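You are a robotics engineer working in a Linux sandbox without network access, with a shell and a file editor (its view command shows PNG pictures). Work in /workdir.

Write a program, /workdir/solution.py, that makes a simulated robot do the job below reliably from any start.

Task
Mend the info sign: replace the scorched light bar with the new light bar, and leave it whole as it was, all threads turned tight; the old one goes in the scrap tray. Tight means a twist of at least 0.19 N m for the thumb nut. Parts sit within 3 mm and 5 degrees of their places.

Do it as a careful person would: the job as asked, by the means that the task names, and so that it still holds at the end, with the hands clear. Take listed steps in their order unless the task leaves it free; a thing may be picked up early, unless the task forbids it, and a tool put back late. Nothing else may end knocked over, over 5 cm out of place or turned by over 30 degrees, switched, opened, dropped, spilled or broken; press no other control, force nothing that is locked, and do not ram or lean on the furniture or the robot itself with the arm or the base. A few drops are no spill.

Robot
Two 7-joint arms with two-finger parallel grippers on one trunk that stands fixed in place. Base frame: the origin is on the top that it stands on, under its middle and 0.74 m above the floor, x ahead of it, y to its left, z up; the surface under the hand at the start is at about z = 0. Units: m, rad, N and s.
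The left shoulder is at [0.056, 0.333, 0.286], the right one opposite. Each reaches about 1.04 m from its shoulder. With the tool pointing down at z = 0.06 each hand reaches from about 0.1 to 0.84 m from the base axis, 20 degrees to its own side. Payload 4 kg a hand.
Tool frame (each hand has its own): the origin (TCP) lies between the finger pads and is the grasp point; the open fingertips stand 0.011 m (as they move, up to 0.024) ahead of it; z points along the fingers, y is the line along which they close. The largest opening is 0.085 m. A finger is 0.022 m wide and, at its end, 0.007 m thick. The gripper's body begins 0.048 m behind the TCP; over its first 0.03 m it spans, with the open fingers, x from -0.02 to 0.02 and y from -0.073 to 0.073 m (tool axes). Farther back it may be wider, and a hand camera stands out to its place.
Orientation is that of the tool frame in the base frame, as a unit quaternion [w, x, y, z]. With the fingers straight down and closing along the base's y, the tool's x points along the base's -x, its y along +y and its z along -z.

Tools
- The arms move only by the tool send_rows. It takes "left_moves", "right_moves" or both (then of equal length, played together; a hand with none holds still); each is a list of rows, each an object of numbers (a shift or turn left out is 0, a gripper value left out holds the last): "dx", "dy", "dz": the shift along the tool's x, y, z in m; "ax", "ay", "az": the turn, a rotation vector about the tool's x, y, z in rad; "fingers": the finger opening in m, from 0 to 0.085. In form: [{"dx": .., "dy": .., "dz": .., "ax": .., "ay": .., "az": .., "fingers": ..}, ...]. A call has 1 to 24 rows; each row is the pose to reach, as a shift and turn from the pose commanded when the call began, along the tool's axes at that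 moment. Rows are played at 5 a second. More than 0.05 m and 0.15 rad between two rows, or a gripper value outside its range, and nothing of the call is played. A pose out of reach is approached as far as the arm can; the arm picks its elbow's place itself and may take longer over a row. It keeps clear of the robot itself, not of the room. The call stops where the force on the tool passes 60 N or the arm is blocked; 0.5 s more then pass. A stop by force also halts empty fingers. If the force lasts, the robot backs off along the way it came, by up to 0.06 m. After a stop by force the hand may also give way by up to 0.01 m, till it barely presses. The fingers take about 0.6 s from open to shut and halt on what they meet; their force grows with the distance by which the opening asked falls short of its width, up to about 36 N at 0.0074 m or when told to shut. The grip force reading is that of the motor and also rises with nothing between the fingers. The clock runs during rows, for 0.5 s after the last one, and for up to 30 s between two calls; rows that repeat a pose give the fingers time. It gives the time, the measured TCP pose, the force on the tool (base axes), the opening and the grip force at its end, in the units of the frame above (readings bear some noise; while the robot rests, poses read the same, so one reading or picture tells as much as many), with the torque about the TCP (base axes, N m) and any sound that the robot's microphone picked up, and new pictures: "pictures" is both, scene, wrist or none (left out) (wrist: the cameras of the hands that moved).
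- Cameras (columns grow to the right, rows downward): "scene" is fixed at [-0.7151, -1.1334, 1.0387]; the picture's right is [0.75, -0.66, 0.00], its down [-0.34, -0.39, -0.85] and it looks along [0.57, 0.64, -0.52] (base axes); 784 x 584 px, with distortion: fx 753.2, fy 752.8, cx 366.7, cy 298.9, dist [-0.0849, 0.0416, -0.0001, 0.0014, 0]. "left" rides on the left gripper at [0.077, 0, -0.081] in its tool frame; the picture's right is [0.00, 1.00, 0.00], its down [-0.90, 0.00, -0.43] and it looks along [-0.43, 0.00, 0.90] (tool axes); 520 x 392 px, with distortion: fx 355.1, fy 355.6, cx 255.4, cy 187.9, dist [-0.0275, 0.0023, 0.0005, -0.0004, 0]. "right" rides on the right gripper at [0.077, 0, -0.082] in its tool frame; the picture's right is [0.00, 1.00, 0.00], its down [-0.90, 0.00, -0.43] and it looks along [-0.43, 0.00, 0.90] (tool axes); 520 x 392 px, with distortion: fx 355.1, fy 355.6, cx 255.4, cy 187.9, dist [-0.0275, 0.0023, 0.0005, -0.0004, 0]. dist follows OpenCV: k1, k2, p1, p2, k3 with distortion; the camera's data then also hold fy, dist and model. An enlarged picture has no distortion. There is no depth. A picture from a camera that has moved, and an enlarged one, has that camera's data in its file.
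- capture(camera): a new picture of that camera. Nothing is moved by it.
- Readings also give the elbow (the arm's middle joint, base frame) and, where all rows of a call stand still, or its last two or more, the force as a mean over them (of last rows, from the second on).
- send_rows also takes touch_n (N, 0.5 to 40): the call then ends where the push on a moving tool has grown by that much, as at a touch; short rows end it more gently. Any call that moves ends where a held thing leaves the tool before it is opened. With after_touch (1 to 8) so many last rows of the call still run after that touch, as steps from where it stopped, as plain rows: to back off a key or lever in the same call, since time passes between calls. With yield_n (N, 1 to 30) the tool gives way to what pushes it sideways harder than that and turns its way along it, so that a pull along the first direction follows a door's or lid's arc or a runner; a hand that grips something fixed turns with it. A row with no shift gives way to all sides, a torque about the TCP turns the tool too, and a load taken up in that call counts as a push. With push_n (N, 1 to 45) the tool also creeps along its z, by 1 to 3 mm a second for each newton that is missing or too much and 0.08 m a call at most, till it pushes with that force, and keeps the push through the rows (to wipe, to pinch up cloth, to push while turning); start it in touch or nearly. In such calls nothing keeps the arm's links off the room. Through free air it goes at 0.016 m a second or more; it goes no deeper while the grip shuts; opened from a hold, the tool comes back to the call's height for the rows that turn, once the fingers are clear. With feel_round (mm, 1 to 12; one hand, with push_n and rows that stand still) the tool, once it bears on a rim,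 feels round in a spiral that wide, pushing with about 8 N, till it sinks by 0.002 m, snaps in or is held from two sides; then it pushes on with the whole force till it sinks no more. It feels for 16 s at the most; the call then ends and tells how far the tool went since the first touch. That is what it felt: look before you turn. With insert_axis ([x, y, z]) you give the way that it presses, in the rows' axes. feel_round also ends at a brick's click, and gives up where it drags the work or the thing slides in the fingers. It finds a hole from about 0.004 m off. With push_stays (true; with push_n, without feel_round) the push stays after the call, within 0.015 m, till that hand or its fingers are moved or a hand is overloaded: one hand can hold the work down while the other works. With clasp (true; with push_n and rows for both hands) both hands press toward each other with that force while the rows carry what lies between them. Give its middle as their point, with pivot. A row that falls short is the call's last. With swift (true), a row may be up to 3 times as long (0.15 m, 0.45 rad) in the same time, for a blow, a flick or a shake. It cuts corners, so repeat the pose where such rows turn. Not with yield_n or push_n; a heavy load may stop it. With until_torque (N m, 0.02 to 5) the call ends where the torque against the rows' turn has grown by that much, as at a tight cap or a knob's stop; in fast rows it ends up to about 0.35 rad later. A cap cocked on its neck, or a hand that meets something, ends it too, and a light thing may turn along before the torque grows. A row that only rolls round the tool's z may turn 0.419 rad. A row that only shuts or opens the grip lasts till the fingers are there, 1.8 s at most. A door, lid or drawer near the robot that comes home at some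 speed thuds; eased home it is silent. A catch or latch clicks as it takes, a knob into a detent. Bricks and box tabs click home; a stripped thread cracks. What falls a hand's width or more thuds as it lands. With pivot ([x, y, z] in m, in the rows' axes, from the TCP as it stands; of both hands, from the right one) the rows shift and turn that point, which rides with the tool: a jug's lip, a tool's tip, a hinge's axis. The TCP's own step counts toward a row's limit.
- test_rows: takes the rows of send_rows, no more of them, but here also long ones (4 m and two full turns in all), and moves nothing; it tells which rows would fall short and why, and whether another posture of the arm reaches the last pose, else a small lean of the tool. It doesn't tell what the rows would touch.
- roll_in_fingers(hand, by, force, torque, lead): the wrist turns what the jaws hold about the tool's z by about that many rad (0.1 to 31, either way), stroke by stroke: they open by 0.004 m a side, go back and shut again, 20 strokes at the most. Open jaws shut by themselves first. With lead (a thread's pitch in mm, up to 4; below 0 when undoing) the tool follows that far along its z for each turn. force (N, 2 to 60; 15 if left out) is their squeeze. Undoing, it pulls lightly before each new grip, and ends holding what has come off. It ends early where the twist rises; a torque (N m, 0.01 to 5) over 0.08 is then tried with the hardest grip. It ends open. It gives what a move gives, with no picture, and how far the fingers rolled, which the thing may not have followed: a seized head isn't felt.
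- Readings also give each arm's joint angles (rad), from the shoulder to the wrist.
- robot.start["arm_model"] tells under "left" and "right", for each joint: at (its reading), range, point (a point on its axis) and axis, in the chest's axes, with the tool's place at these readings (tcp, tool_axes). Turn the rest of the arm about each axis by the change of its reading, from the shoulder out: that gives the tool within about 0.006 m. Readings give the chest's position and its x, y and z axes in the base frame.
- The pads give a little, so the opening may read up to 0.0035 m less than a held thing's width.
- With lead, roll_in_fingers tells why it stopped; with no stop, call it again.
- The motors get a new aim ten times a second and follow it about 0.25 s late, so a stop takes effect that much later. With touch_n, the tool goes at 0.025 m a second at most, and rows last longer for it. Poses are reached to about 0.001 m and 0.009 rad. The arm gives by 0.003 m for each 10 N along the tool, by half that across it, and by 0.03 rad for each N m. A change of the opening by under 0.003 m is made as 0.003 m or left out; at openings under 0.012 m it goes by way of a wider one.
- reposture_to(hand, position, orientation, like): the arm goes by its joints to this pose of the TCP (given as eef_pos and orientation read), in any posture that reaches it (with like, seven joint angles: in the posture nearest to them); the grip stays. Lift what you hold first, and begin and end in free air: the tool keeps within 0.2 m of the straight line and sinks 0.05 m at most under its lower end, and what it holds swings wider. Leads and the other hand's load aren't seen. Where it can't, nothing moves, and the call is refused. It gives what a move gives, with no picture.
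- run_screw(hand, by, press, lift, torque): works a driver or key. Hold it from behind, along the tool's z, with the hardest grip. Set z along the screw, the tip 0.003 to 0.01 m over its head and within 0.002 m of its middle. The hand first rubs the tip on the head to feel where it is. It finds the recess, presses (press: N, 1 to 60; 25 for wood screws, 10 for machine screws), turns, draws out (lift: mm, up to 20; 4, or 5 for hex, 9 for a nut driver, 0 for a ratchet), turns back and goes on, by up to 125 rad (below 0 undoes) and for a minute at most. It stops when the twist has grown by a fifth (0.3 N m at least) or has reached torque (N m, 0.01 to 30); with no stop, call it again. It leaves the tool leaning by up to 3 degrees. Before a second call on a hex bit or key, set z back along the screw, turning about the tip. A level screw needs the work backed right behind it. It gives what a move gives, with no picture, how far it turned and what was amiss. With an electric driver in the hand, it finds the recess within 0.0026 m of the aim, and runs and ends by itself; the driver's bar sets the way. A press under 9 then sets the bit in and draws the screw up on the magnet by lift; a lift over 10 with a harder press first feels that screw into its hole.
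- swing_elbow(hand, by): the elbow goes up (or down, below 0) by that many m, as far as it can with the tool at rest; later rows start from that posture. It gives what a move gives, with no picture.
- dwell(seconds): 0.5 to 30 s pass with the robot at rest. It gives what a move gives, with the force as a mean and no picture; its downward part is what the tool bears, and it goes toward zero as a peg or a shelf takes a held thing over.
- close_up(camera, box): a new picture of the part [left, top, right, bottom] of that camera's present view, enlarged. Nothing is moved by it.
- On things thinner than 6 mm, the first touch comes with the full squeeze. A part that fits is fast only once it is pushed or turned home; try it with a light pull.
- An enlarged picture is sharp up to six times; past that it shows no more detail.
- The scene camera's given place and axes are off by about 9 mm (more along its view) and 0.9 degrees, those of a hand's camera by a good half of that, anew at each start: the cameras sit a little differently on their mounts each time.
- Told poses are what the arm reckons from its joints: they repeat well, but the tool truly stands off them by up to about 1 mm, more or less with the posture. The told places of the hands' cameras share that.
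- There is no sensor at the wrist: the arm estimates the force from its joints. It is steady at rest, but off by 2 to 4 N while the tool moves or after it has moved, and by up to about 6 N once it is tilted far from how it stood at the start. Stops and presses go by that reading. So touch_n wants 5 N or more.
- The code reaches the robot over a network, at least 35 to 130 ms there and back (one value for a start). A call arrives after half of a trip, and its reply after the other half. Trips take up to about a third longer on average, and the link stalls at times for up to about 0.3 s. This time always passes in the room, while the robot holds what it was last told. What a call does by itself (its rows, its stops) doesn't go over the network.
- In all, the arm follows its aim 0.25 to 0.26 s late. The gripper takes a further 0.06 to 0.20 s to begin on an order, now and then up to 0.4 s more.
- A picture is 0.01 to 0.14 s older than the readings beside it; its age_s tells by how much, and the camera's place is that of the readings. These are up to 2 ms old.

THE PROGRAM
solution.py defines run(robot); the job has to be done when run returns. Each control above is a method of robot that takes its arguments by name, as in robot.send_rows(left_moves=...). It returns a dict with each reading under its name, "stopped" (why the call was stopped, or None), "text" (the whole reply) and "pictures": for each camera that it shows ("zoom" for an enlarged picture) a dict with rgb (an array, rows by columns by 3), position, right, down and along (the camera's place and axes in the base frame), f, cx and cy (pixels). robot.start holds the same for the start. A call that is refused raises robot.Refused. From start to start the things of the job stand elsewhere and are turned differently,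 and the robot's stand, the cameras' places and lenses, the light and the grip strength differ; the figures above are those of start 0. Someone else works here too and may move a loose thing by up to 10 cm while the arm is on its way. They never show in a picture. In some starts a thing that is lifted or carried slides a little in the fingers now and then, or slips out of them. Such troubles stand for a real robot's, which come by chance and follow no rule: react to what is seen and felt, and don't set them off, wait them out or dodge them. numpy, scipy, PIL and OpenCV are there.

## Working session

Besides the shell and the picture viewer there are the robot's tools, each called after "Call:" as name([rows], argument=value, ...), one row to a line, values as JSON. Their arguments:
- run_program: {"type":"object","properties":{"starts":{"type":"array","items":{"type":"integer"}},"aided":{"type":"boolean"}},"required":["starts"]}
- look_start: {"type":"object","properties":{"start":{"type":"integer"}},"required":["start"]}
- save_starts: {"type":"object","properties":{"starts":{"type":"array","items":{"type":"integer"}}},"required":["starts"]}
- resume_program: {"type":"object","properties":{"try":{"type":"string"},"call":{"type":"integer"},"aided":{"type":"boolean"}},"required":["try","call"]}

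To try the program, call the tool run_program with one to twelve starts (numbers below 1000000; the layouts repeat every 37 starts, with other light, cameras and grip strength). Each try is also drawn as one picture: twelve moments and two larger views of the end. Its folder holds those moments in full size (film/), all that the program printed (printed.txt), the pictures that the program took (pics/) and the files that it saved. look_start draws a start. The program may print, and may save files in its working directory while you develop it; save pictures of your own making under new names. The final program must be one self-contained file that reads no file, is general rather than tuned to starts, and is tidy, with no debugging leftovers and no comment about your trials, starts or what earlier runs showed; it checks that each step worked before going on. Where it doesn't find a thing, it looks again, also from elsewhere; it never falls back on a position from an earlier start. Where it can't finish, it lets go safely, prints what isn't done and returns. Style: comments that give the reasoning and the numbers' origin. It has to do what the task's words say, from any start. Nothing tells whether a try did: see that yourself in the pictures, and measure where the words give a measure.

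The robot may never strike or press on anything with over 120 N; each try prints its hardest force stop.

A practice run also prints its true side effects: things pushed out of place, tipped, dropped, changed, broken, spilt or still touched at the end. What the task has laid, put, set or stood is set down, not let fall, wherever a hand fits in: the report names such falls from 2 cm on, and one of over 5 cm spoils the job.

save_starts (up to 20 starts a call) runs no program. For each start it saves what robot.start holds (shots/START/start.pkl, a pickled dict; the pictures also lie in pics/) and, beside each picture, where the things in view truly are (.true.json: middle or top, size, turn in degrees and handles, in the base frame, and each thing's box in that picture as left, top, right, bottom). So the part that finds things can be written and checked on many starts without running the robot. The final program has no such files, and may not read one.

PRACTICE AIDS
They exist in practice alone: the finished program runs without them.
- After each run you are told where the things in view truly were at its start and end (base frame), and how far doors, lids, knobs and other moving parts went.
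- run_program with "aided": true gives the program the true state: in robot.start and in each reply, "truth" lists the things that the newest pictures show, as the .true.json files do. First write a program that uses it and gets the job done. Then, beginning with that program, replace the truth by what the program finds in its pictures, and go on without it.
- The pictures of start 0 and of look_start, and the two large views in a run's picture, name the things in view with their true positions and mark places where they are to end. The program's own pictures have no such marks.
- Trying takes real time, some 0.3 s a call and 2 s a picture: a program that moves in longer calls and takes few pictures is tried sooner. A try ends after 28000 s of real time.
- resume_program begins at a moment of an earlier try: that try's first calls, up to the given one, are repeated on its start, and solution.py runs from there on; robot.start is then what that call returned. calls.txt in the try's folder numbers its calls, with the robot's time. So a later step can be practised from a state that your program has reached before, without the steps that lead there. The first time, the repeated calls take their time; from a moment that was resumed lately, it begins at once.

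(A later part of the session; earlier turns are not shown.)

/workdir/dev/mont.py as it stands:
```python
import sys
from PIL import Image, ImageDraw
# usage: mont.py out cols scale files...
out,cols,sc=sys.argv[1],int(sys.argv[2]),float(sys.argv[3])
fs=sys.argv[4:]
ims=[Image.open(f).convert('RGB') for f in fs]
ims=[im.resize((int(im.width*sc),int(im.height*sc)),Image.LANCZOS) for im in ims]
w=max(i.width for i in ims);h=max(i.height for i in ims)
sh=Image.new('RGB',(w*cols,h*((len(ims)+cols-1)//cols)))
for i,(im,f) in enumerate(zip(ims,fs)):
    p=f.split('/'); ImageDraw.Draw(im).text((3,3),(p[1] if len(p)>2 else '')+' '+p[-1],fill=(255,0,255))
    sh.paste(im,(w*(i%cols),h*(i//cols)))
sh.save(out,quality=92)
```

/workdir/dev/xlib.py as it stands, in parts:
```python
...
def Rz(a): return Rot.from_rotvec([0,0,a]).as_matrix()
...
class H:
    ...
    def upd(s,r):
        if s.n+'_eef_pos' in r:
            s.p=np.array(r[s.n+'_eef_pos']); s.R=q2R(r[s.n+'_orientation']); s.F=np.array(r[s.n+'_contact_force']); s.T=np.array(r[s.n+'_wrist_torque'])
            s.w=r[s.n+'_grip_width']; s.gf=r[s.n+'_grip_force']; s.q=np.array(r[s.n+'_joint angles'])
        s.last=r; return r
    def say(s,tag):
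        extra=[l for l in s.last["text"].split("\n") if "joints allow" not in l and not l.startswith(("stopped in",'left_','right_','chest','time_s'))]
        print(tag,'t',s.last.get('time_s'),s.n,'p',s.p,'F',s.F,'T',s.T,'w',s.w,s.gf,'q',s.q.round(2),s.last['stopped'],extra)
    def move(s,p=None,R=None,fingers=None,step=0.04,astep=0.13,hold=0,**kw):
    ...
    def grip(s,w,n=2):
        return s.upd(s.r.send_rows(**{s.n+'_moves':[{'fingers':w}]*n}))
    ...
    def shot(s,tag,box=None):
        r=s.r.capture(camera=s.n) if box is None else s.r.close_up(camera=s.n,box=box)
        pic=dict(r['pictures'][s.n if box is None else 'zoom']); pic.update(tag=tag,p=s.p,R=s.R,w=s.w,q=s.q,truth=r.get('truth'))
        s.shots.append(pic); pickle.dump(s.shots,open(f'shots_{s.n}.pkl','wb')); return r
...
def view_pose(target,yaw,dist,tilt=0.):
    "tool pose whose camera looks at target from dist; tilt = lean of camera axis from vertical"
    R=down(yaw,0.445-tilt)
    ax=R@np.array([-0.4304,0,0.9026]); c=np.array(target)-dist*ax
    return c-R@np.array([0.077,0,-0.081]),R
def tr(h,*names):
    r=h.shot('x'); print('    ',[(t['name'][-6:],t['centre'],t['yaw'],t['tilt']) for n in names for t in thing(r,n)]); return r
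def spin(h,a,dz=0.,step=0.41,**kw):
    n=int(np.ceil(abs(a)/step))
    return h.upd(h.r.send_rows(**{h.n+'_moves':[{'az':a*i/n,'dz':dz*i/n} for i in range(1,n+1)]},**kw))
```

Call:
resume_program(try="runs/009_start3", call=18, aided=true)

```text
start 3: the program crashed; ended at 202 s after 2 calls; force stops 0; side effects: is nut0 is still touched; picture: runs/010_start3/film.png
truly, at the start (base frame, m): sign housing middle [0.337, 0.112, 0.027], turned -97.0 degrees; new light bar middle [0.171, -0.212, 0.008], turned -157.0 degrees; sign face middle [0.337, 0.112, 0.047], turned -97.0 degrees; sign frame middle [0.337, 0.112, 0.047], turned -97.0 degrees; thumb nut middle [0.353, 0.257, 0.053], turned -97.0 degrees; thumb nut middle [0.32, -0.032, 0.053], turned -97.0 degrees; scrap top [0.425, -0.32, 0.004], turned -114.0 degrees; scrap tray middle [0.425, -0.32, 0.014], turned -114.0 degrees; repair leaflet middle [0.713, 0.101, 0.133], turned -85.0 degrees
truly, at the end (base frame, m): sign housing middle [0.337, 0.113, 0.027], turned -96.0 degrees; new light bar middle [0.171, -0.212, 0.008], turned -157.0 degrees; sign face middle [0.337, 0.113, 0.047], turned -96.0 degrees; sign frame middle [0.337, 0.113, 0.047], turned -96.0 degrees; thumb nut middle [0.353, 0.257, 0.112], turned -84.0 degrees; thumb nut middle [0.32, -0.032, 0.053], turned -96.0 degrees; scrap top [0.425, -0.32, 0.004], turned -114.0 degrees; scrap tray middle [0.425, -0.32, 0.014], turned -114.0 degrees; repair leaflet middle [0.713, 0.101, 0.133], turned -85.0 degrees
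Traceback (most recent call last):
  File "solution.py", line 61, in run
    L.move(L.p+[0,0,0.02]); L.rep([0.353,0.257,0.14],down(y0+np.pi/2),like=[-0.47,0.36,-0.89,2.17,0.4,0.78,1.]); L.say('rep')
                            ~~~~~^^^^^^^^^^^^^^^^^^^^^^^^^^^^^^^^^^^^^^^^^^^^^^^^^^^^^^^^^^^^^^^^^^^^^^^^^^^^^^
  File "solution.py", line 38, in rep
    return s.upd(s.r.reposture_to(hand=s.n,position=list(map(float,p)),orientation=R2q(R),**kw))
                 ~~~~~~~~~~~~~~~~^^^^^^^^^^^^^^^^^^^^^^^^^^^^^^^^^^^^^^^^^^^^^^^^^^^^^^^^^^^^^^
Refused: it found no way there; nothing moved
```

```bash
cat /workdir/runs/010*/printed.txt | cut -c1-200
```

```text
Traceback (most recent call last):
  File "solution.py", line 61, in run
    L.move(L.p+[0,0,0.02]); L.rep([0.353,0.257,0.14],down(y0+np.pi/2),like=[-0.47,0.36,-0.89,2.17,0.4,0.78,1.]); L.say('rep')
                            ~~~~~^^^^^^^^^^^^^^^^^^^^^^^^^^^^^^^^^^^^^^^^^^^^^^^^^^^^^^^^^^^^^^^^^^^^^^^^^^^^^^
  File "solution.py", line 38, in rep
    return s.upd(s.r.reposture_to(hand=s.n,position=list(map(float,p)),orientation=R2q(R),**kw))
                 ~~~~~~~~~~~~~~~~^^^^^^^^^^^^^^^^^^^^^^^^^^^^^^^^^^^^^^^^^^^^^^^^^^^^^^^^^^^^^^
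Refused: it found no way there; nothing moved
```

```bash
cd /workdir; cat >> dev/xlib.py <<'E'
def wrap(a): return (a+np.pi)%(2*np.pi)-np.pi
def az_of(h,p):
    sg=1 if h.n=='left' else -1
    return sg,np.arctan2(p[1]-sg*0.333,p[0]-0.06)
def yaw_now(h):
    sg,az=az_of(h,h.p); est=az+sg*(np.pi-h.q[6])
    y=np.arctan2(-h.R[0,1],h.R[1,1]); return est+wrap(y-est)
def go(h,p,yaw=None,pitch=0.,fingers=None,step=0.045,**kw):
    "yaw is unwrapped"
    p=np.array(p,float)
    while True:
        y0=yaw_now(h); yaw=y0 if yaw is None else yaw
        t0=Rot.from_matrix(Rz(-y0)@h.R@np.diag([-1.,1,-1])).as_rotvec(); t1=np.array([0,pitch,0])
        n=max(1,int(np.ceil(max(np.linalg.norm(p-h.p)/step,(abs(yaw-y0)+np.linalg.norm(t1-t0))/0.14))))
        m=min(n,21); rows=[]
        for i in range(1,m+1):
            f=i/n; R=Rz(y0+f*(yaw-y0))@Rot.from_rotvec(t0+f*(t1-t0)).as_matrix()@np.diag([-1.,1,-1])
            v=np.r_[h.R.T@(p-h.p)*f,Rot.from_matrix(h.R.T@R).as_rotvec()]
            row=dict(zip(['dx','dy','dz','ax','ay','az'],map(float,v)))
            if fingers is not None: row['fingers']=fingers
            rows.append(row)
        r=h.upd(h.r.send_rows(**{h.n+'_moves':rows},**kw))
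        if m==n or r['stopped']: return r
def look(h,target,yaw,dist,tilt=0.,**kw):
    p,R=view_pose(target,yaw,dist,tilt); return go(h,p,yaw,0.445-tilt,**kw)
E
cat > dev/x6.py <<'E'
def run(robot):
    L=H(robot,'left'); y0=np.radians(-6.4)
    def lay(x,y):
        go(L,[x,y,0.11],y0+np.pi/2); L.move([x,y,0.042]); L.move([x,y,0.02],touch_n=6,step=0.003); L.say('down')
        L.grip(0.04,1); L.move(L.p+[0,0,0.1]); tr(L,'thumb nut')
    print(yaw_now(L))
    go(L,[0.353,0.257,0.13],y0+np.pi/2); L.say('rep')
    L.move([0.353,0.257,0.10]); L.shot('over stud'); L.shot('z',[175,130,335,250])
    lay(0.48,0.33)
    n=[0.3203,-0.0315]
    go(L,[n[0],n[1],0.13],0.5,fingers=0.036)
    L.move([n[0],n[1],0.0785]); L.move([n[0],n[1],0.0785]); L.say('at nut')
    L.grip(0.0,1); L.say('grip')
    for i in range(8):
        spin(L,-0.05); L.say('small')
    tr(L,'thumb nut','sign housing')
    tot=0.4
    for i in range(14):
        spin(L,-3.6,-0.00057); L.say('turn'); tot+=3.6
        if tot>5.3*6.283:
            z=L.p[2]
            L.upd(robot.send_rows(left_moves=[{'dz':-0.0025}])); L.say('pull %.2f'%(tot/6.283))
            if L.p[2]-z>0.0012: break
            L.upd(robot.send_rows(left_moves=[{'dz':0.0025}]))
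        L.grip(0.032,1); spin(L,3.6); L.grip(0.0,1); L.say('grip')
    L.move(L.p+[0,0,0.04]); L.say('lifted'); tr(L,'thumb nut','sign housing')
    lay(0.48,0.39)
    look(L,[0.337,0.113,0.045],y0+np.pi,0.33,0.,fingers=0.085); L.shot('nonuts'); L.say('look')
E
cat dev/xlib.py dev/x6.py > solution.py
```

```text
(no output)
```

Call:
resume_program(try="runs/009_start3", call=18, aided=true)

```text
start 3: the program ran to its end; ended at 341 s after 79 calls; force stops 0; side effects: none; picture: runs/011_start3/film.png
truly, at the start (base frame, m): sign housing middle [0.337, 0.112, 0.027], turned -97.0 degrees; new light bar middle [0.171, -0.212, 0.008], turned -157.0 degrees; sign face middle [0.337, 0.112, 0.047], turned -97.0 degrees; sign frame middle [0.337, 0.112, 0.047], turned -97.0 degrees; thumb nut middle [0.353, 0.257, 0.053], turned -97.0 degrees; thumb nut middle [0.32, -0.032, 0.053], turned -97.0 degrees; scrap top [0.425, -0.32, 0.004], turned -114.0 degrees; scrap tray middle [0.425, -0.32, 0.014], turned -114.0 degrees; repair leaflet middle [0.713, 0.101, 0.133], turned -85.0 degrees
truly, at the end (base frame, m): sign housing middle [0.336, 0.113, 0.027], turned -97.0 degrees; new light bar middle [0.171, -0.212, 0.008], turned -157.0 degrees; sign face middle [0.336, 0.113, 0.047], turned -97.0 degrees; sign frame middle [0.336, 0.113, 0.047], turned -97.0 degrees; thumb nut middle [0.479, 0.33, 0.008], turned -35.0 degrees; thumb nut middle [0.48, 0.39, 0.008], turned -135.0 degrees; scrap top [0.425, -0.32, 0.004], turned -114.0 degrees; scrap tray middle [0.425, -0.32, 0.014], turned -114.0 degrees; repair leaflet middle [0.713, 0.101, 0.133], turned -85.0 degrees
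5] T [ 0.13 -0.16 -0.05] w 0.0248 43.1 q [ 1.61  0.85  1.09  1.85 -0.89  1.03 -1.51] None []
grip t 292.7 left p [ 0.3196 -0.0311  0.0827] F [-0.3 -0.1 -0.7] T [ 0.13  0.08 -0.07] w 0.0248 42.3 q [ 0.32  0.9  -1.04  1.8   0.91  1.02  0.5 ] None []
turn t 295.7 left p [ 0.3194 -0.0312  0.0833] F [-3.3  1.6 -1.4] T [-0.29 -0.06  0.11] w 0.0248 42.9 q [ 1.63  0.88  1.14  1.86 -0.93  1.06 -1.47] None []
grip t 300.7 left p [ 0.3196 -0.031   0.0834] F [ 0.4 -1.3 -0.8] T [ 0.04 -0.02 -0.03] w 0.0248 42.8 q [ 0.32  0.9  -1.05  1.79  0.92  1.03  0.5 ] None []
turn t 303.9 left p [ 0.3192 -0.0309  0.0843] F [-3.   0.7 -1.6] T [ 0.08 -0.22  0.07] w 0.0248 42.1 q [ 1.61  0.84  1.08  1.86 -0.89  1.02 -1.51] None []
grip t 309.4 left p [ 0.3194 -0.031   0.0843] F [-0.3 -2.1 -1.2] T [ 0.14 -0.03 -0.1 ] w 0.0248 42.6 q [ 0.3   0.93 -1.1   1.8   0.96  1.06  0.46] None []
turn t 312.3 left p [ 0.3195 -0.0314  0.0847] F [-2.4  2.5 -2. ] T [ 0.28 -0.1   0.05] w 0.0248 43.3 q [ 1.71  1.04  1.39  1.85 -1.09  1.27 -1.34] None []
pull 5.79 t 313.1 left p [ 0.3195 -0.0314  0.0847] F [-1.5  1.7 -6.6] T [ 0.27 -0.12  0.05] w 0.0248 43.0 q [ 1.71  1.05  1.39  1.85 -1.09  1.27 -1.34] None []
grip t 320.0 left p [ 0.3194 -0.0315  0.0852] F [ 2.4  0.1 -0.2] T [-0.02 -0.04 -0.03] w 0.0248 42.6 q [ 0.31  0.93 -1.1   1.79  0.96  1.08  0.46] None []
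turn t 322.9 left p [ 0.3192 -0.0313  0.0854] F [ 1.2  1.2 -1.3] T [0.07 0.06 0.02] w 0.0248 43.2 q [ 1.71  1.05  1.39  1.85 -1.09  1.27 -1.35] None []
pull 6.37 t 324.4 left p [ 0.3193 -0.0313  0.0871] F [ 0.6  0.  -3. ] T [ 0.07 -0.01 -0.04] w 0.0248 43.2 q [ 1.71  1.04  1.39  1.85 -1.09  1.28 -1.35] None []
lifted t 325.3 left p [ 0.3197 -0.0307  0.1278] F [ 0.5 -0.6 -2.9] T [ 0.13  0.02 -0.13] w 0.0248 42.7 q [ 1.73  0.97  1.44  1.81 -1.    1.33 -1.4 ] None []
     [('mb nut', [0.479, 0.33, 0.008], -35.0, 0), ('mb nut', [0.319, -0.031, 0.102], 39.0, 0), ('ousing', [0.336, 0.113, 0.027], -97.0, 0)]
down t 333.6 left p [0.4795 0.3897 0.0343] F [ 0.3 -1.8 -0.4] T [ 0.32  0.17 -0.06] w 0.0248 43.3 q [ 0.21  0.72  0.52  1.94 -0.58  0.63  2.37] stopped in row 5 (left hand): the force on the tool changed by as much as was asked; the commanded pose now lies on the row's line, as far along as the tool got []
     [('mb nut', [0.479, 0.33, 0.008], -35.0, 0), ('mb nut', [0.48, 0.39, 0.008], -135.0, 0)]
look t 340.7 left p [0.303  0.1171 0.2696] F [ 0.   0.5 -2.1] T [-0.07 -0.02  0.  ] w 0.0851 0.0 q [ 0.73 -0.11 -0.29  2.19  0.44  0.82 -1.17] None []
```

```bash
cat /workdir/runs/011*/printed.txt | cut -c1-200
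```

```text
6.87608815188152
rep t 209.7 left p [0.3535 0.2569 0.1294] F [-1.4 -0.6 -3.4] T [ 0.05 -0.34 -0.11] w 0.0248 42.1 q [ 0.65  0.29  0.5   2.24 -0.23  0.66  1.7 ] None []
down t 214.8 left p [0.4795 0.3298 0.0312] F [-1.3 -0.4 -0.5] T [ 0.2  -0.18 -0.04] w 0.0248 42.7 q [ 0.26  0.7   0.37  1.96 -0.45  0.57  2.11] stopped in row 6 (left hand): the force on the tool chan
     [('mb nut', [0.479, 0.33, 0.008], -35.0, 0), ('mb nut', [0.32, -0.032, 0.053], -96.0, 0)]
at nut t 223.1 left p [ 0.3202 -0.0314  0.0785] F [ 0.5 -0.6 -1.7] T [0.07 0.05 0.05] w 0.036 0.1 q [ 1.06  0.62  0.18  1.83 -0.16  0.71  1.85] None []
grip t 224.0 left p [ 0.3203 -0.0317  0.0787] F [ 0.4 -1.  -1.1] T [0.04 0.06 0.09] w 0.0248 42.2 q [ 1.06  0.62  0.18  1.83 -0.16  0.71  1.85] None []
small t 224.7 left p [ 0.3203 -0.0317  0.0787] F [ 1.4 -2.8 -1.8] T [ 0.14  0.05 -0.06] w 0.0248 42.7 q [ 1.07  0.62  0.18  1.83 -0.17  0.7   1.81] None []
small t 225.5 left p [ 0.3203 -0.0317  0.0787] F [ 1.5 -2.7 -2. ] T [-0.04  0.   -0.03] w 0.0248 42.6 q [ 1.08  0.62  0.2   1.83 -0.18  0.71  1.77] None []
small t 226.2 left p [ 0.3203 -0.0317  0.0788] F [ 0.2 -3.1 -1.5] T [-0.1  -0.08 -0.05] w 0.0248 42.9 q [ 1.09  0.62  0.21  1.83 -0.19  0.71  1.72] None []
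small t 227.0 left p [ 0.3203 -0.0317  0.0788] F [ 1.9 -4.9 -2.2] T [ 0.18  0.02 -0.06] w 0.0248 43.0 q [ 1.09  0.62  0.22  1.83 -0.2   0.71  1.69] None []
small t 227.7 left p [ 0.3203 -0.0317  0.0788] F [ 1.9 -3.1 -1.9] T [-0.12 -0.05  0.04] w 0.0248 42.8 q [ 1.1   0.62  0.24  1.83 -0.22  0.71  1.64] None []
small t 228.5 left p [ 0.3203 -0.0317  0.0788] F [ 1.8 -2.8 -1.9] T [-0.16  0.03  0.05] w 0.0248 43.0 q [ 1.11  0.62  0.25  1.83 -0.22  0.71  1.61] None []
small t 229.2 left p [ 0.3203 -0.0317  0.0788] F [ 0.2 -2.9 -1.9] T [-0.17 -0.17  0.06] w 0.0248 42.5 q [ 1.12  0.62  0.26  1.83 -0.23  0.71  1.57] None []
small t 230.0 left p [ 0.3204 -0.0317  0.0788] F [ 0.8 -3.1 -2. ] T [-0.12 -0.11 -0.09] w 0.0248 43.1 q [ 1.13  0.62  0.27  1.84 -0.24  0.71  1.52] None []
     [('mb nut', [0.479, 0.33, 0.008], -35.0, 0), ('mb nut', [0.32, -0.032, 0.053], -74.0, 0), ('ousing', [0.337, 0.113, 0.027], -96.0, 0)]
turn t 233.6 left p [ 0.3191 -0.0308  0.0797] F [ 0.1 -0.7 -2.3] T [ 0.04 -0.06 -0.13] w 0.0248 42.7 q [ 1.71  1.09  1.42  1.86 -1.14  1.31 -1.31] None []
grip t 239.3 left p [ 0.3197 -0.0306  0.0793] F [-0.6  0.  -1.1] T [ 0.24 -0.02  0.1 ] w 0.0248 42.6 q [ 0.33  0.9  -1.04  1.8   0.92  1.02  0.49] None []
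turn t 242.6 left p [ 0.3195 -0.0321  0.0803] F [-4.1  0.  -2.5] T [-0.09  0.07  0.06] w 0.0245 42.8 q [ 1.6   0.85  1.07  1.86 -0.89  1.01 -1.5 ] None []
grip t 249.0 left p [ 0.3202 -0.0307  0.0787] F [ 0.7 -2.1 -1.5] T [ 0.02 -0.34 -0.15] w 0.0245 43.0 q [ 0.33  0.89 -1.03  1.81  0.92  1.    0.49] None []
turn t 252.1 left p [ 0.3189 -0.0315  0.0793] F [-1.3 -2.4 -1. ] T [-0.01 -0.03 -0.07] w 0.0245 42.6 q [ 1.6   0.84  1.07  1.86 -0.9   1.   -1.5 ] None []
grip t 258.3 left p [ 0.3194 -0.0305  0.0802] F [-1.  -0.1 -0.8] T [ 0.38  0.   -0.15] w 0.0245 42.3 q [ 0.33  0.89 -1.03  1.8   0.91  1.    0.5 ] None []
turn t 261.3 left p [ 0.319  -0.0312  0.0807] F [-1.4  1.8 -2.4] T [-0.07  0.14  0.04] w 0.0245 43.1 q [ 1.62  0.87  1.12  1.86 -0.92  1.04 -1.48] None []
grip t 266.8 left p [ 0.3197 -0.0305  0.0805] F [-1.4 -0.2 -1.6] T [ 0.04  0.   -0.01] w 0.0245 42.5 q [ 0.34  0.88 -1.01  1.8   0.89  0.99  0.52] None []
turn t 270.0 left p [ 0.3192 -0.0314  0.0812] F [-1.7  2.2 -4.1] T [ 0.11 -0.02 -0.05] w 0.0245 42.8 q [ 1.61  0.86  1.09  1.85 -0.9   1.03 -1.5 ] None []
grip t 275.7 left p [ 0.3193 -0.0309  0.0813] F [-1.5 -2.3 -1.7] T [ 0.4   0.14 -0.23] w 0.0248 42.6 q [ 0.33  0.89 -1.03  1.8   0.91  1.01  0.5 ] None []
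turn t 278.8 left p [ 0.3191 -0.031   0.0822] F [-2.4 -0.5 -2. ] T [ 0.11 -0.12 -0.12] w 0.0248 43.6 q [ 1.61  0.85  1.09  1.85 -0.9   1.03 -1.5 ] None []
grip t 284.0 left p [ 0.3199 -0.0303  0.0819] F [-0.6 -0.8 -1.1] T [ 0.21 -0.2   0.1 ] w 0.0248 42.8 q [ 0.32  0.9  -1.04  1.8   0.92  1.01  0.5 ] None []
turn t 287.2 left p [ 0.3192 -0.0318  0.0825] F [-3.4  1.1 -2.5] T [ 0.13 -0.16 -0.05] w 0.0248 43.1 q [ 1.61  0.85  1.09  1.85 -0.89  1.03 -1.51] None []
grip t 292.7 left p [ 0.3196 -0.0311  0.0827] F [-0.3 -0.1 -0.7] T [ 0.13  0.08 -0.07] w 0.0248 42.3 q [ 0.32  0.9  -1.04  1.8   0.91  1.02  0.5 ] None []
turn t 295.7 left p [ 0.3194 -0.0312  0.0833] F [-3.3  1.6 -1.4] T [-0.29 -0.06  0.11] w 0.0248 42.9 q [ 1.63  0.88  1.14  1.86 -0.93  1.06 -1.47] None []
grip t 300.7 left p [ 0.3196 -0.031   0.0834] F [ 0.4 -1.3 -0.8] T [ 0.04 -0.02 -0.03] w 0.0248 42.8 q [ 0.32  0.9  -1.05  1.79  0.92  1.03  0.5 ] None []
turn t 303.9 left p [ 0.3192 -0.0309  0.0843] F [-3.   0.7 -1.6] T [ 0.08 -0.22  0.07] w 0.0248 42.1 q [ 1.61  0.84  1.08  1.86 -0.89  1.02 -1.51] None []
grip t 309.4 left p [ 0.3194 -0.031   0.0843] F [-0.3 -2.1 -1.2] T [ 0.14 -0.03 -0.1 ] w 0.0248 42.6 q [ 0.3   0.93 -1.1   1.8   0.96  1.06  0.46] None []
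turn t 312.3 left p [ 0.3195 -0.0314  0.0847] F [-2.4  2.5 -2. ] T [ 0.28 -0.1   0.05] w 0.0248 43.3 q [ 1.71  1.04  1.39  1.85 -1.09  1.27 -1.34] None []
pull 5.79 t 313.1 left p [ 0.3195 -0.0314  0.0847] F [-1.5  1.7 -6.6] T [ 0.27 -0.12  0.05] w 0.0248 43.0 q [ 1.71  1.05  1.39  1.85 -1.09  1.27 -1.34] None []
grip t 320.0 left p [ 0.3194 -0.0315  0.0852] F [ 2.4  0.1 -0.2] T [-0.02 -0.04 -0.03] w 0.0248 42.6 q [ 0.31  0.93 -1.1   1.79  0.96  1.08  0.46] None []
turn t 322.9 left p [ 0.3192 -0.0313  0.0854] F [ 1.2  1.2 -1.3] T [0.07 0.06 0.02] w 0.0248 43.2 q [ 1.71  1.05  1.39  1.85 -1.09  1.27 -1.35] None []
pull 6.37 t 324.4 left p [ 0.3193 -0.0313  0.0871] F [ 0.6  0.  -3. ] T [ 0.07 -0.01 -0.04] w 0.0248 43.2 q [ 1.71  1.04  1.39  1.85 -1.09  1.28 -1.35] None []
lifted t 325.3 left p [ 0.3197 -0.0307  0.1278] F [ 0.5 -0.6 -2.9] T [ 0.13  0.02 -0.13] w 0.0248 42.7 q [ 1.73  0.97  1.44  1.81 -1.    1.33 -1.4 ] None []
     [('mb nut', [0.479, 0.33, 0.008], -35.0, 0), ('mb nut', [0.319, -0.031, 0.102], 39.0, 0), ('ousing', [0.336, 0.113, 0.027], -97.0, 0)]
down t 333.6 left p [0.4795 0.3897 0.0343] F [ 0.3 -1.8 -0.4] T [ 0.32  0.17 -0.06] w 0.0248 43.3 q [ 0.21  0.72  0.52  1.94 -0.58  0.63  2.37] stopped in row 5 (left hand): the force on the tool chan
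     [('mb nut', [0.479, 0.33, 0.008], -35.0, 0), ('mb nut', [0.48, 0.39, 0.008], -135.0, 0)]
look t 340.7 left p [0.303  0.1171 0.2696] F [ 0.   0.5 -2.1] T [-0.07 -0.02  0.  ] w 0.0851 0.0 q [ 0.73 -0.11 -0.29  2.19  0.44  0.82 -1.17] None []
```

```bash
cd /workdir; tail -2 runs/011_start3/calls.txt; python3 dev/mont.py dev/m.jpg 4 0.95 $(ls runs/009_start3/pics/*.png | tail -2) $(ls runs/011_start3/pics/*.png| grep -v 000_)
```

```text
96 340.7 s send_rows
97 340.8 s capture
```

View /workdir/dev/m.jpg

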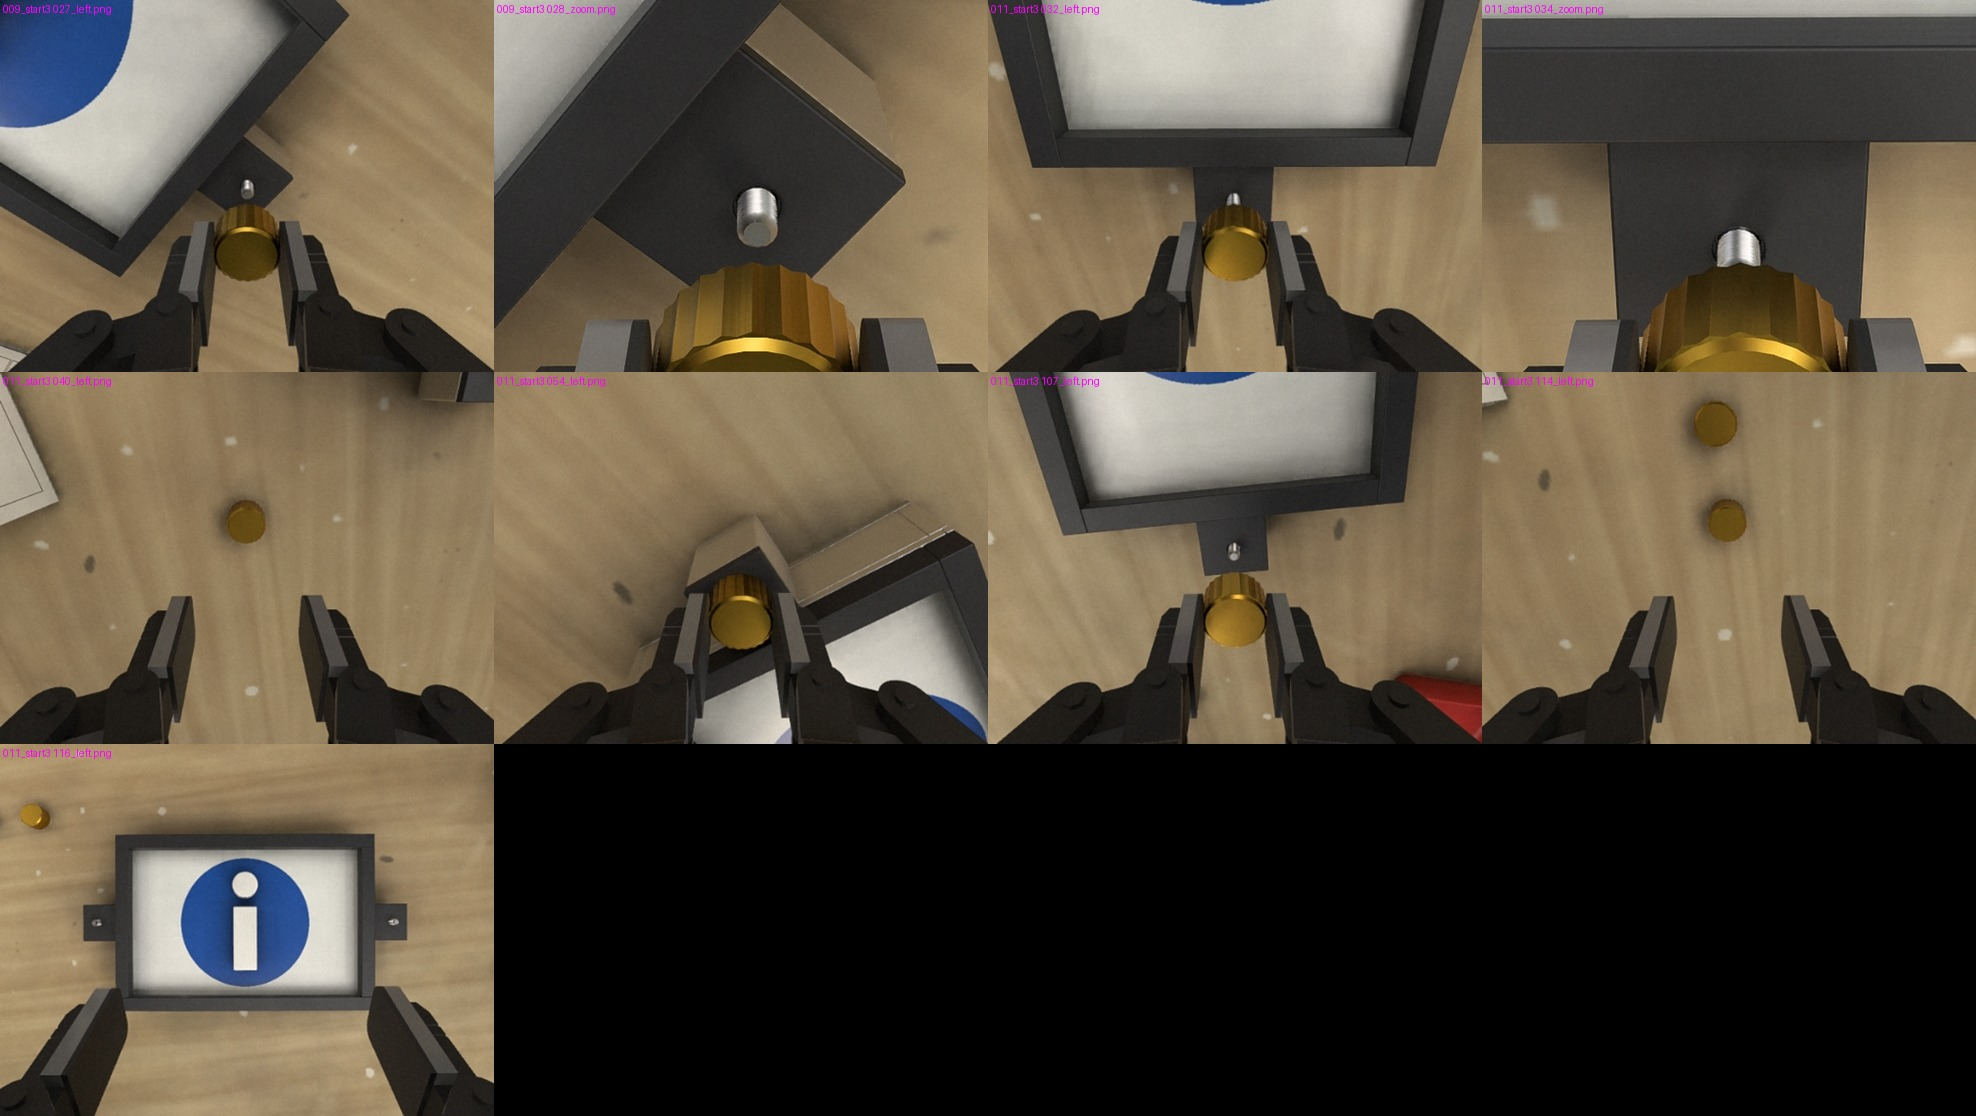

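```bash
cd /workdir; cat > dev/x7.py <<'E'
def run(robot):
    L=H(robot,'left'); yaw=np.radians(-96.6); c=np.array([0.3362,0.1127,0]); S=Rz(yaw)
    def P(x,y,z): return c+S@np.array([x,y,z])
    go(L,P(0,-0.079,0.12),yaw+np.pi,fingers=0.03); L.move(P(0,-0.079,0.0665)); L.move(P(0,-0.079,0.0665)); L.say('at rail'); L.shot('rail')
    L.grip(0.0,1); L.say('grip'); 
    L.move(L.p+[0,0,0.03],step=0.005); L.say('lifted'); tr(L,'sign frame','sign face','sign housing')
    robot.close_up(camera='scene',box=[220,180,400,315])
    L.move(L.p+[0,0,0.03]);
    go(L,[0.28,0.60,0.12]); L.say('carried');L.move([0.28,0.60,0.04]); L.move([0.28,0.60,0.015],touch_n=6,step=0.003); L.say('down')
    L.grip(0.03,1); go(L,[0.28,0.60,0.15]); look(L,[0.36,0.60,0.01],2.9,0.36,0.,fingers=0.085); tr(L,'sign frame')
    look(L,P(0,0,0.04),yaw+1.5*np.pi,0.30,0.,fingers=0.085); tr(L,'sign face','sign housing')
    L.shot('z',[60,60,260,210]); L.shot('z',[260,60,460,210])
    look(L,P(0,0,0.04),yaw+1.5*np.pi,0.30,0.445); L.shot('face2')
    go(L,P(0,-0.005,0.13),yaw+1.5*np.pi,fingers=0.045); L.move(P(0,-0.005,0.068)); L.move(P(0,-0.005,0.068)); L.shot('stem')
    L.grip(0.0,1); L.say('grip'); L.shot('stem')
    L.move(L.p+[0,0,0.03],step=0.005); L.say('lifted'); tr(L,'sign frame','sign face','sign housing')
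    go(L,P(0,0,0.12)); go(L,[0.36,0.605,0.1]); L.move([0.36,0.605,0.055]); L.move([0.36,0.605,0.02],touch_n=6,step=0.003); L.say('down')
    L.grip(0.045,1); go(L,L.p+[0,0,0.15]); tr(L,'sign frame','sign face')
    look(L,P(0,0,0.02),yaw+1.5*np.pi,0.30,0.,fingers=0.085); r=L.shot('open'); print(r['truth'])
    L.shot('z',[60,60,260,210]); L.shot('z',[260,60,460,210]); L.shot('z',[60,160,260,310]); L.shot('z',[260,160,460,310])
    look(L,P(0,0,0.02),yaw+1.5*np.pi,0.30,0.445); L.shot('open2')
    look(L,P(0,0,0.02),yaw+1.0*np.pi,0.33,0.445); L.shot('open3')
    look(L,P(0.07,0,0.02),yaw+1.0*np.pi,0.22,0.6); L.shot('open4'); L.shot('z',[130,80,390,276])
    look(L,P(0,0,0.02),yaw+2.0*np.pi,0.33,0.445); L.shot('open5')
    look(L,P(-0.07,0,0.02),yaw+2.0*np.pi,0.22,0.6); L.shot('open6'); L.shot('z',[130,80,390,276])
    go(L,L.p+[0,0,0.1]); L.say('end')
E
cat dev/xlib.py dev/x7.py > solution.py
```

```text
(no output)
```

Call:
resume_program(try="runs/011_start3", call=96, aided=true)

```text
start 3: the program ran to its end; ended at 406 s after 59 calls; force stops 0; side effects: none; picture: runs/012_start3/film.png
truly, at the start (base frame, m): sign housing middle [0.337, 0.112, 0.027], turned -97.0 degrees; new light bar middle [0.171, -0.212, 0.008], turned -157.0 degrees; sign face middle [0.337, 0.112, 0.047], turned -97.0 degrees; sign frame middle [0.337, 0.112, 0.047], turned -97.0 degrees; thumb nut middle [0.353, 0.257, 0.053], turned -97.0 degrees; thumb nut middle [0.32, -0.032, 0.053], turned -97.0 degrees; scrap top [0.425, -0.32, 0.004], turned -114.0 degrees; scrap tray middle [0.425, -0.32, 0.014], turned -114.0 degrees; repair leaflet middle [0.713, 0.101, 0.133], turned -85.0 degrees
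truly, at the end (base frame, m): sign housing middle [0.336, 0.113, 0.027], turned -97.0 degrees; light bar middle [0.29, 0.118, 0.013], turned -97.0 degrees; new light bar middle [0.171, -0.212, 0.008], turned -157.0 degrees; light bar middle [0.382, 0.108, 0.013], turned -97.0 degrees; sign face middle [0.369, 0.587, 0.024], turned -98.0 degrees; sign frame middle [0.359, 0.591, 0.007], turned -97.0 degrees; scorched light bar middle [0.336, 0.113, 0.013], turned -97.0 degrees; scrap top [0.425, -0.32, 0.004], turned -114.0 degrees; scrap tray middle [0.425, -0.32, 0.014], turned -114.0 degrees; repair leaflet middle [0.713, 0.101, 0.133], turned -85.0 degrees
2  0.51] None []
lifted t 374.4 left p [0.3313 0.1132 0.0978] F [ 0.6 -1.5 -4.1] T [ 0.12 -0.01  0.11] w 0.022 42.6 q [-1.7  -0.76 -1.89  2.11 -0.92  0.98  0.44] None []
     [(' frame', [0.359, 0.591, 0.007], -97.0, 0), ('n face', [0.336, 0.112, 0.076], -97.0, 0), ('ousing', [0.336, 0.113, 0.027], -97.0, 0)]
down t 382.6 left p [0.3641 0.5873 0.0811] F [ 1.  -1.2 -3.2] T [ 0.17  0.14 -0.06] w 0.022 43.1 q [-3.06 -1.28 -1.46  1.97 -1.27  1.55  2.04] None ['left hand out of reach, approached as far as the arm can: row 3 (row 3: joint 1 at its end (1 is at the shoulder); short by 0.004 m and 0.0 rad)']
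     [(' frame', [0.359, 0.591, 0.007], -97.0, 0), ('n face', [0.369, 0.587, 0.024], -98.0, 0)]
[{'name': 'sign housing', 'centre': [0.336, 0.113, 0.027], 'size': [0.32, 0.17, 0.054], 'yaw': -97.0, 'tilt': 0, 'foot_top_z': [0.0, 0.054]}, {'name': 'light bar', 'centre': [0.29, 0.118, 0.013], 'size': [0.18, 0.018, 0.015], 'yaw': -97.0, 'tilt': 0, 'foot_top_z': [0.005, 0.02]}, {'name': 'new light bar', 'centre': [0.171, -0.212, 0.008], 'size': [0.18, 0.018, 0.015], 'yaw': -157.0, 'tilt': 0, 'foot_top_z': [0.0, 0.015]}, {'name': 'light bar', 'centre': [0.382, 0.108, 0.013], 'size': [0.18, 0.018, 0.015], 'yaw': -97.0, 'tilt': 0, 'foot_top_z': [0.005, 0.02]}, {'name': 'sign face', 'centre': [0.369, 0.587, 0.024], 'size': [0.243, 0.163, 0.022], 'yaw': -98.0, 'tilt': 0, 'foot_top_z': [0.013, 0.035]}, {'name': 'sign frame', 'centre': [0.359, 0.591, 0.007], 'size': [0.32, 0.17, 0.013], 'yaw': -97.0, 'tilt': 0, 'foot_top_z': [0.0, 0.013]}, {'name': 'thumb nut', 'centre': [0.479, 0.33, 0.008], 'size': [0.025, 0.025, 0.016], 'yaw': -35.0, 'tilt': 0, 'foot_top_z': [0.0, 0.016]}, {'name': 'thumb nut', 'centre': [0.48, 0.39, 0.008], 'size': [0.025, 0.025, 0.016], 'yaw': -135.0, 'tilt': 0, 'foot_top_z': [0.0, 0.016]}, {'name': 'scorched light bar', 'centre': [0.336, 0.113, 0.013], 'size': [0.18, 0.018, 0.015], 'yaw': -97.0, 'tilt': 0, 'foot_top_z': [0.005, 0.02]}, {'name': 'scrap', 'top': [0.425, -0.32, 0.004], 'size': [0.234, 0.104], 'yaw': -114.0}, {'name': 'scrap tray', 'centre': [0.425, -0.32, 0.014], 'size': [0.24, 0.11, 0.028], 'yaw': -114.0, 'tilt': 0, 'foot_top_z': [0.0, 0.028]}, {'name': 'repair leaflet', 'centre': [0.713, 0.101, 0.133], 'size': [0.42, 0.193, 0.265], 'yaw': -85.0, 'tilt': 0, 'foot_top_z': [0.0, 0.265]}]
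end t 405.6 left p [0.3483 0.2176 0.2338] F [-1.5 -0.3 -1.9] T [ 0.14 -0.19 -0.1 ] w 0.0851 0.1 q [-1.81 -1.   -1.1   2.   -0.86  1.68 -0.61] None []
```

```bash
cd /workdir; cat /workdir/runs/012*/printed.txt | cut -c1-1800;  python3 dev/mont.py dev/m.jpg 4 0.95 $(ls runs/012_start3/pics/*.png| grep -v 000_ | sed -n '1,2p;4,12p;13p'); python3 dev/mont.py dev/m2.jpg 4 0.95 $(ls runs/012_start3/pics/*.png| grep -v 000_ | tail -12); ls runs/012_start3/pics/*.png | wc -l
```

```text
at rail t 346.0 left p [0.2578 0.1224 0.0667] F [-0.8 -0.6 -1.4] T [ 0.26 -0.24 -0.04] w 0.0297 0.1 q [ 0.78  0.42 -0.02  2.35  0.01  0.37  0.87] None []
grip t 347.2 left p [0.2577 0.1222 0.0668] F [-0.3 -0.3 -0.5] T [-0.34 -0.01 -0.14] w 0.0129 42.9 q [ 0.78  0.42 -0.02  2.35  0.01  0.37  0.87] None []
lifted t 349.0 left p [0.2576 0.1221 0.097 ] F [-1.3  0.1 -3.3] T [ 0.05 -0.09 -0.03] w 0.0129 42.8 q [ 0.79  0.34 -0.02  2.31  0.01  0.5   0.86] None []
     [(' frame', [0.335, 0.113, 0.077], -97.0, 0), ('n face', [0.336, 0.113, 0.047], -97.0, 0), ('ousing', [0.336, 0.113, 0.027], -97.0, 0)]
carried t 353.6 left p [0.2793 0.5997 0.1196] F [-0.1 -1.5 -2.8] T [ 0.33 -0.1  -0.09] w 0.0129 42.7 q [-0.63  0.38  0.35  2.12 -0.21  0.67  2.8 ] None []
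down t 357.3 left p [0.2803 0.5994 0.0266] F [ 0.3 -0.7 -0.4] T [0.06 0.17 0.15] w 0.0129 43.1 q [-0.84  0.61  0.07  2.19 -0.13  0.35  2.71] stopped in row 7 (left hand): the force on the tool changed by as much as was asked; the commanded pose now lies on the row's line, as far along as the tool got []
     [(' frame', [0.359, 0.591, 0.007], -97.0, 0)]
     [('n face', [0.336, 0.113, 0.047], -97.0, 0), ('ousing', [0.336, 0.113, 0.027], -97.0, 0)]
grip t 371.8 left p [0.3314 0.1134 0.0685] F [ 0.1 -0.6  1.5] T [ 0.14  0.47 -0.13] w 0.022 43.0 q [-1.74 -0.81 -1.96  2.14 -1.    0.92  0.51] None []
lifted t 374.4 left p [0.3313 0.1132 0.0978] F [ 0.6 -1.5 -4.1] T [ 0.12 -0.01  0.11] w 0.022 42.6 q [-1.7  -0.76 -1.89  2.11 -0.92  0.98  0.44] None []
     [(' frame', [0.359, 0.591, 0.007], -97.0, 0), ('n face', [0.336, 0.112, 0.076], -97.0, 0), ('ousing', [0.336, 0.113, 0.027], -97.0, 0)]
down t 382.6 left p [0.3641 0.5873 0.0811] F [ 1.  -1.2 -3.2] T [ 0.17  0.14 -0.06] w 0.022 43.1 q [-3.06 -1.28 -1.46  1.97 -1.27  1.55  2.04] None ['left hand out of reach, approached as far as the arm can: row 3 (row 3: joint 1 at its end (1 is at the shoulder); short by 0.004 m and 0.0 rad)']
     [(' frame', [0.359, 0.591, 0.007], -97.0, 0), ('n face', [0.369, 0.587, 0.024], -98.0, 0)]
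[{'name': 'sign housing', 'centre': [0.336, 0.113, 0.027], 'size': [0.32, 0.17, 0.054], 'yaw': -97.0, 'tilt': 0, 'foot_top_z': [0.0, 0.054]}, {'name': 'light bar', 'centre': [0.29, 0.118, 0.013], 'size': [0.18, 0.018, 0.015], 'yaw': -97.0, 'tilt': 0, 'foot_top_z': [0.005, 0.02]}, {'name': 'new light bar', 'centre': [0.171, -0.212, 0.008], 'size': [0.18, 0.018, 0.015], 'yaw': -157.0, 'tilt': 0, 'foot_top_z': [0.0, 0.015]}, {'name': 'light bar', 'centre': [0.382, 0.108, 0.013], 'size': [0.18, 0.018, 0.015], 'yaw': -97.0, 'tilt': 0, 'foot_top_z': [0.005, 0.02]}, {'name': 'sign face', 'centre': [0.369, 0.587, 0.024], 'size': [0.243, 0.163, 0.022], 'yaw': -98.0, 'tilt': 0, 'foot_top_z': [0.013, 0.035]}, {'name': 'sign frame', 'centre': [0.359, 0.591, 0.007], 'size': [0.32, 0.17, 0.013], 'yaw': -97.0, 'tilt': 0, 'foot_top_z': [0.0, 0.013]}, {'name': 'thumb nut', 'centre': [0.479, 0.33, 0.008], 'size': [0.025, 0.025, 0.016], 'yaw': -35.0, 'tilt': 0, 'foot_top_z': [0.0, 0.016]}, {'name': 'thumb nut', 'centre': [0.48, 0.39, 0.008], 'size': [0.025, 0.025, 0.016], 'yaw': -135.0, 'tilt': 0, 'foot_top_z': [0.0, 0.016]}, {'name': 'scorched light bar', 'centre': [0.336, 0.113, 0.013], 'size': [0.18, 0.018, 0.015], 'yaw': -97.0, 'tilt': 0, 'foot_top_z': [0.005, 0.02]}, {'name': 'scrap', 'top': [0.425, -0.32, 0.004], 'size': [0.234, 0.104], 'yaw': -114.0}, {'name': 'scrap tray', 'centre': [0.425, -0.32, 0.014], 'size': [0.24, 0.11, 0.028], 'yaw': -114.0, 'tilt': 0, 'foot_top_z': [0.0, 0.028]}, {'name': 'repair leaflet', 'centre': [0.713, 0.101, 0.133], 'size': [0.42, 0.193, 0.265], 'yaw': -85.0, 'tilt': 0, 'foot_top_z': [0.0, 0.265]}]
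end t 405.6 left p [0.3483 0.2176 0.2338] F [-1.5 -0.3 -1.9] T [ 0.14 -0.19 -0.1 ] w 0.0851 0.1 q [-1.81 -1.   -1.1   2.   -0.86  1.68 -0.61] None []
24
```

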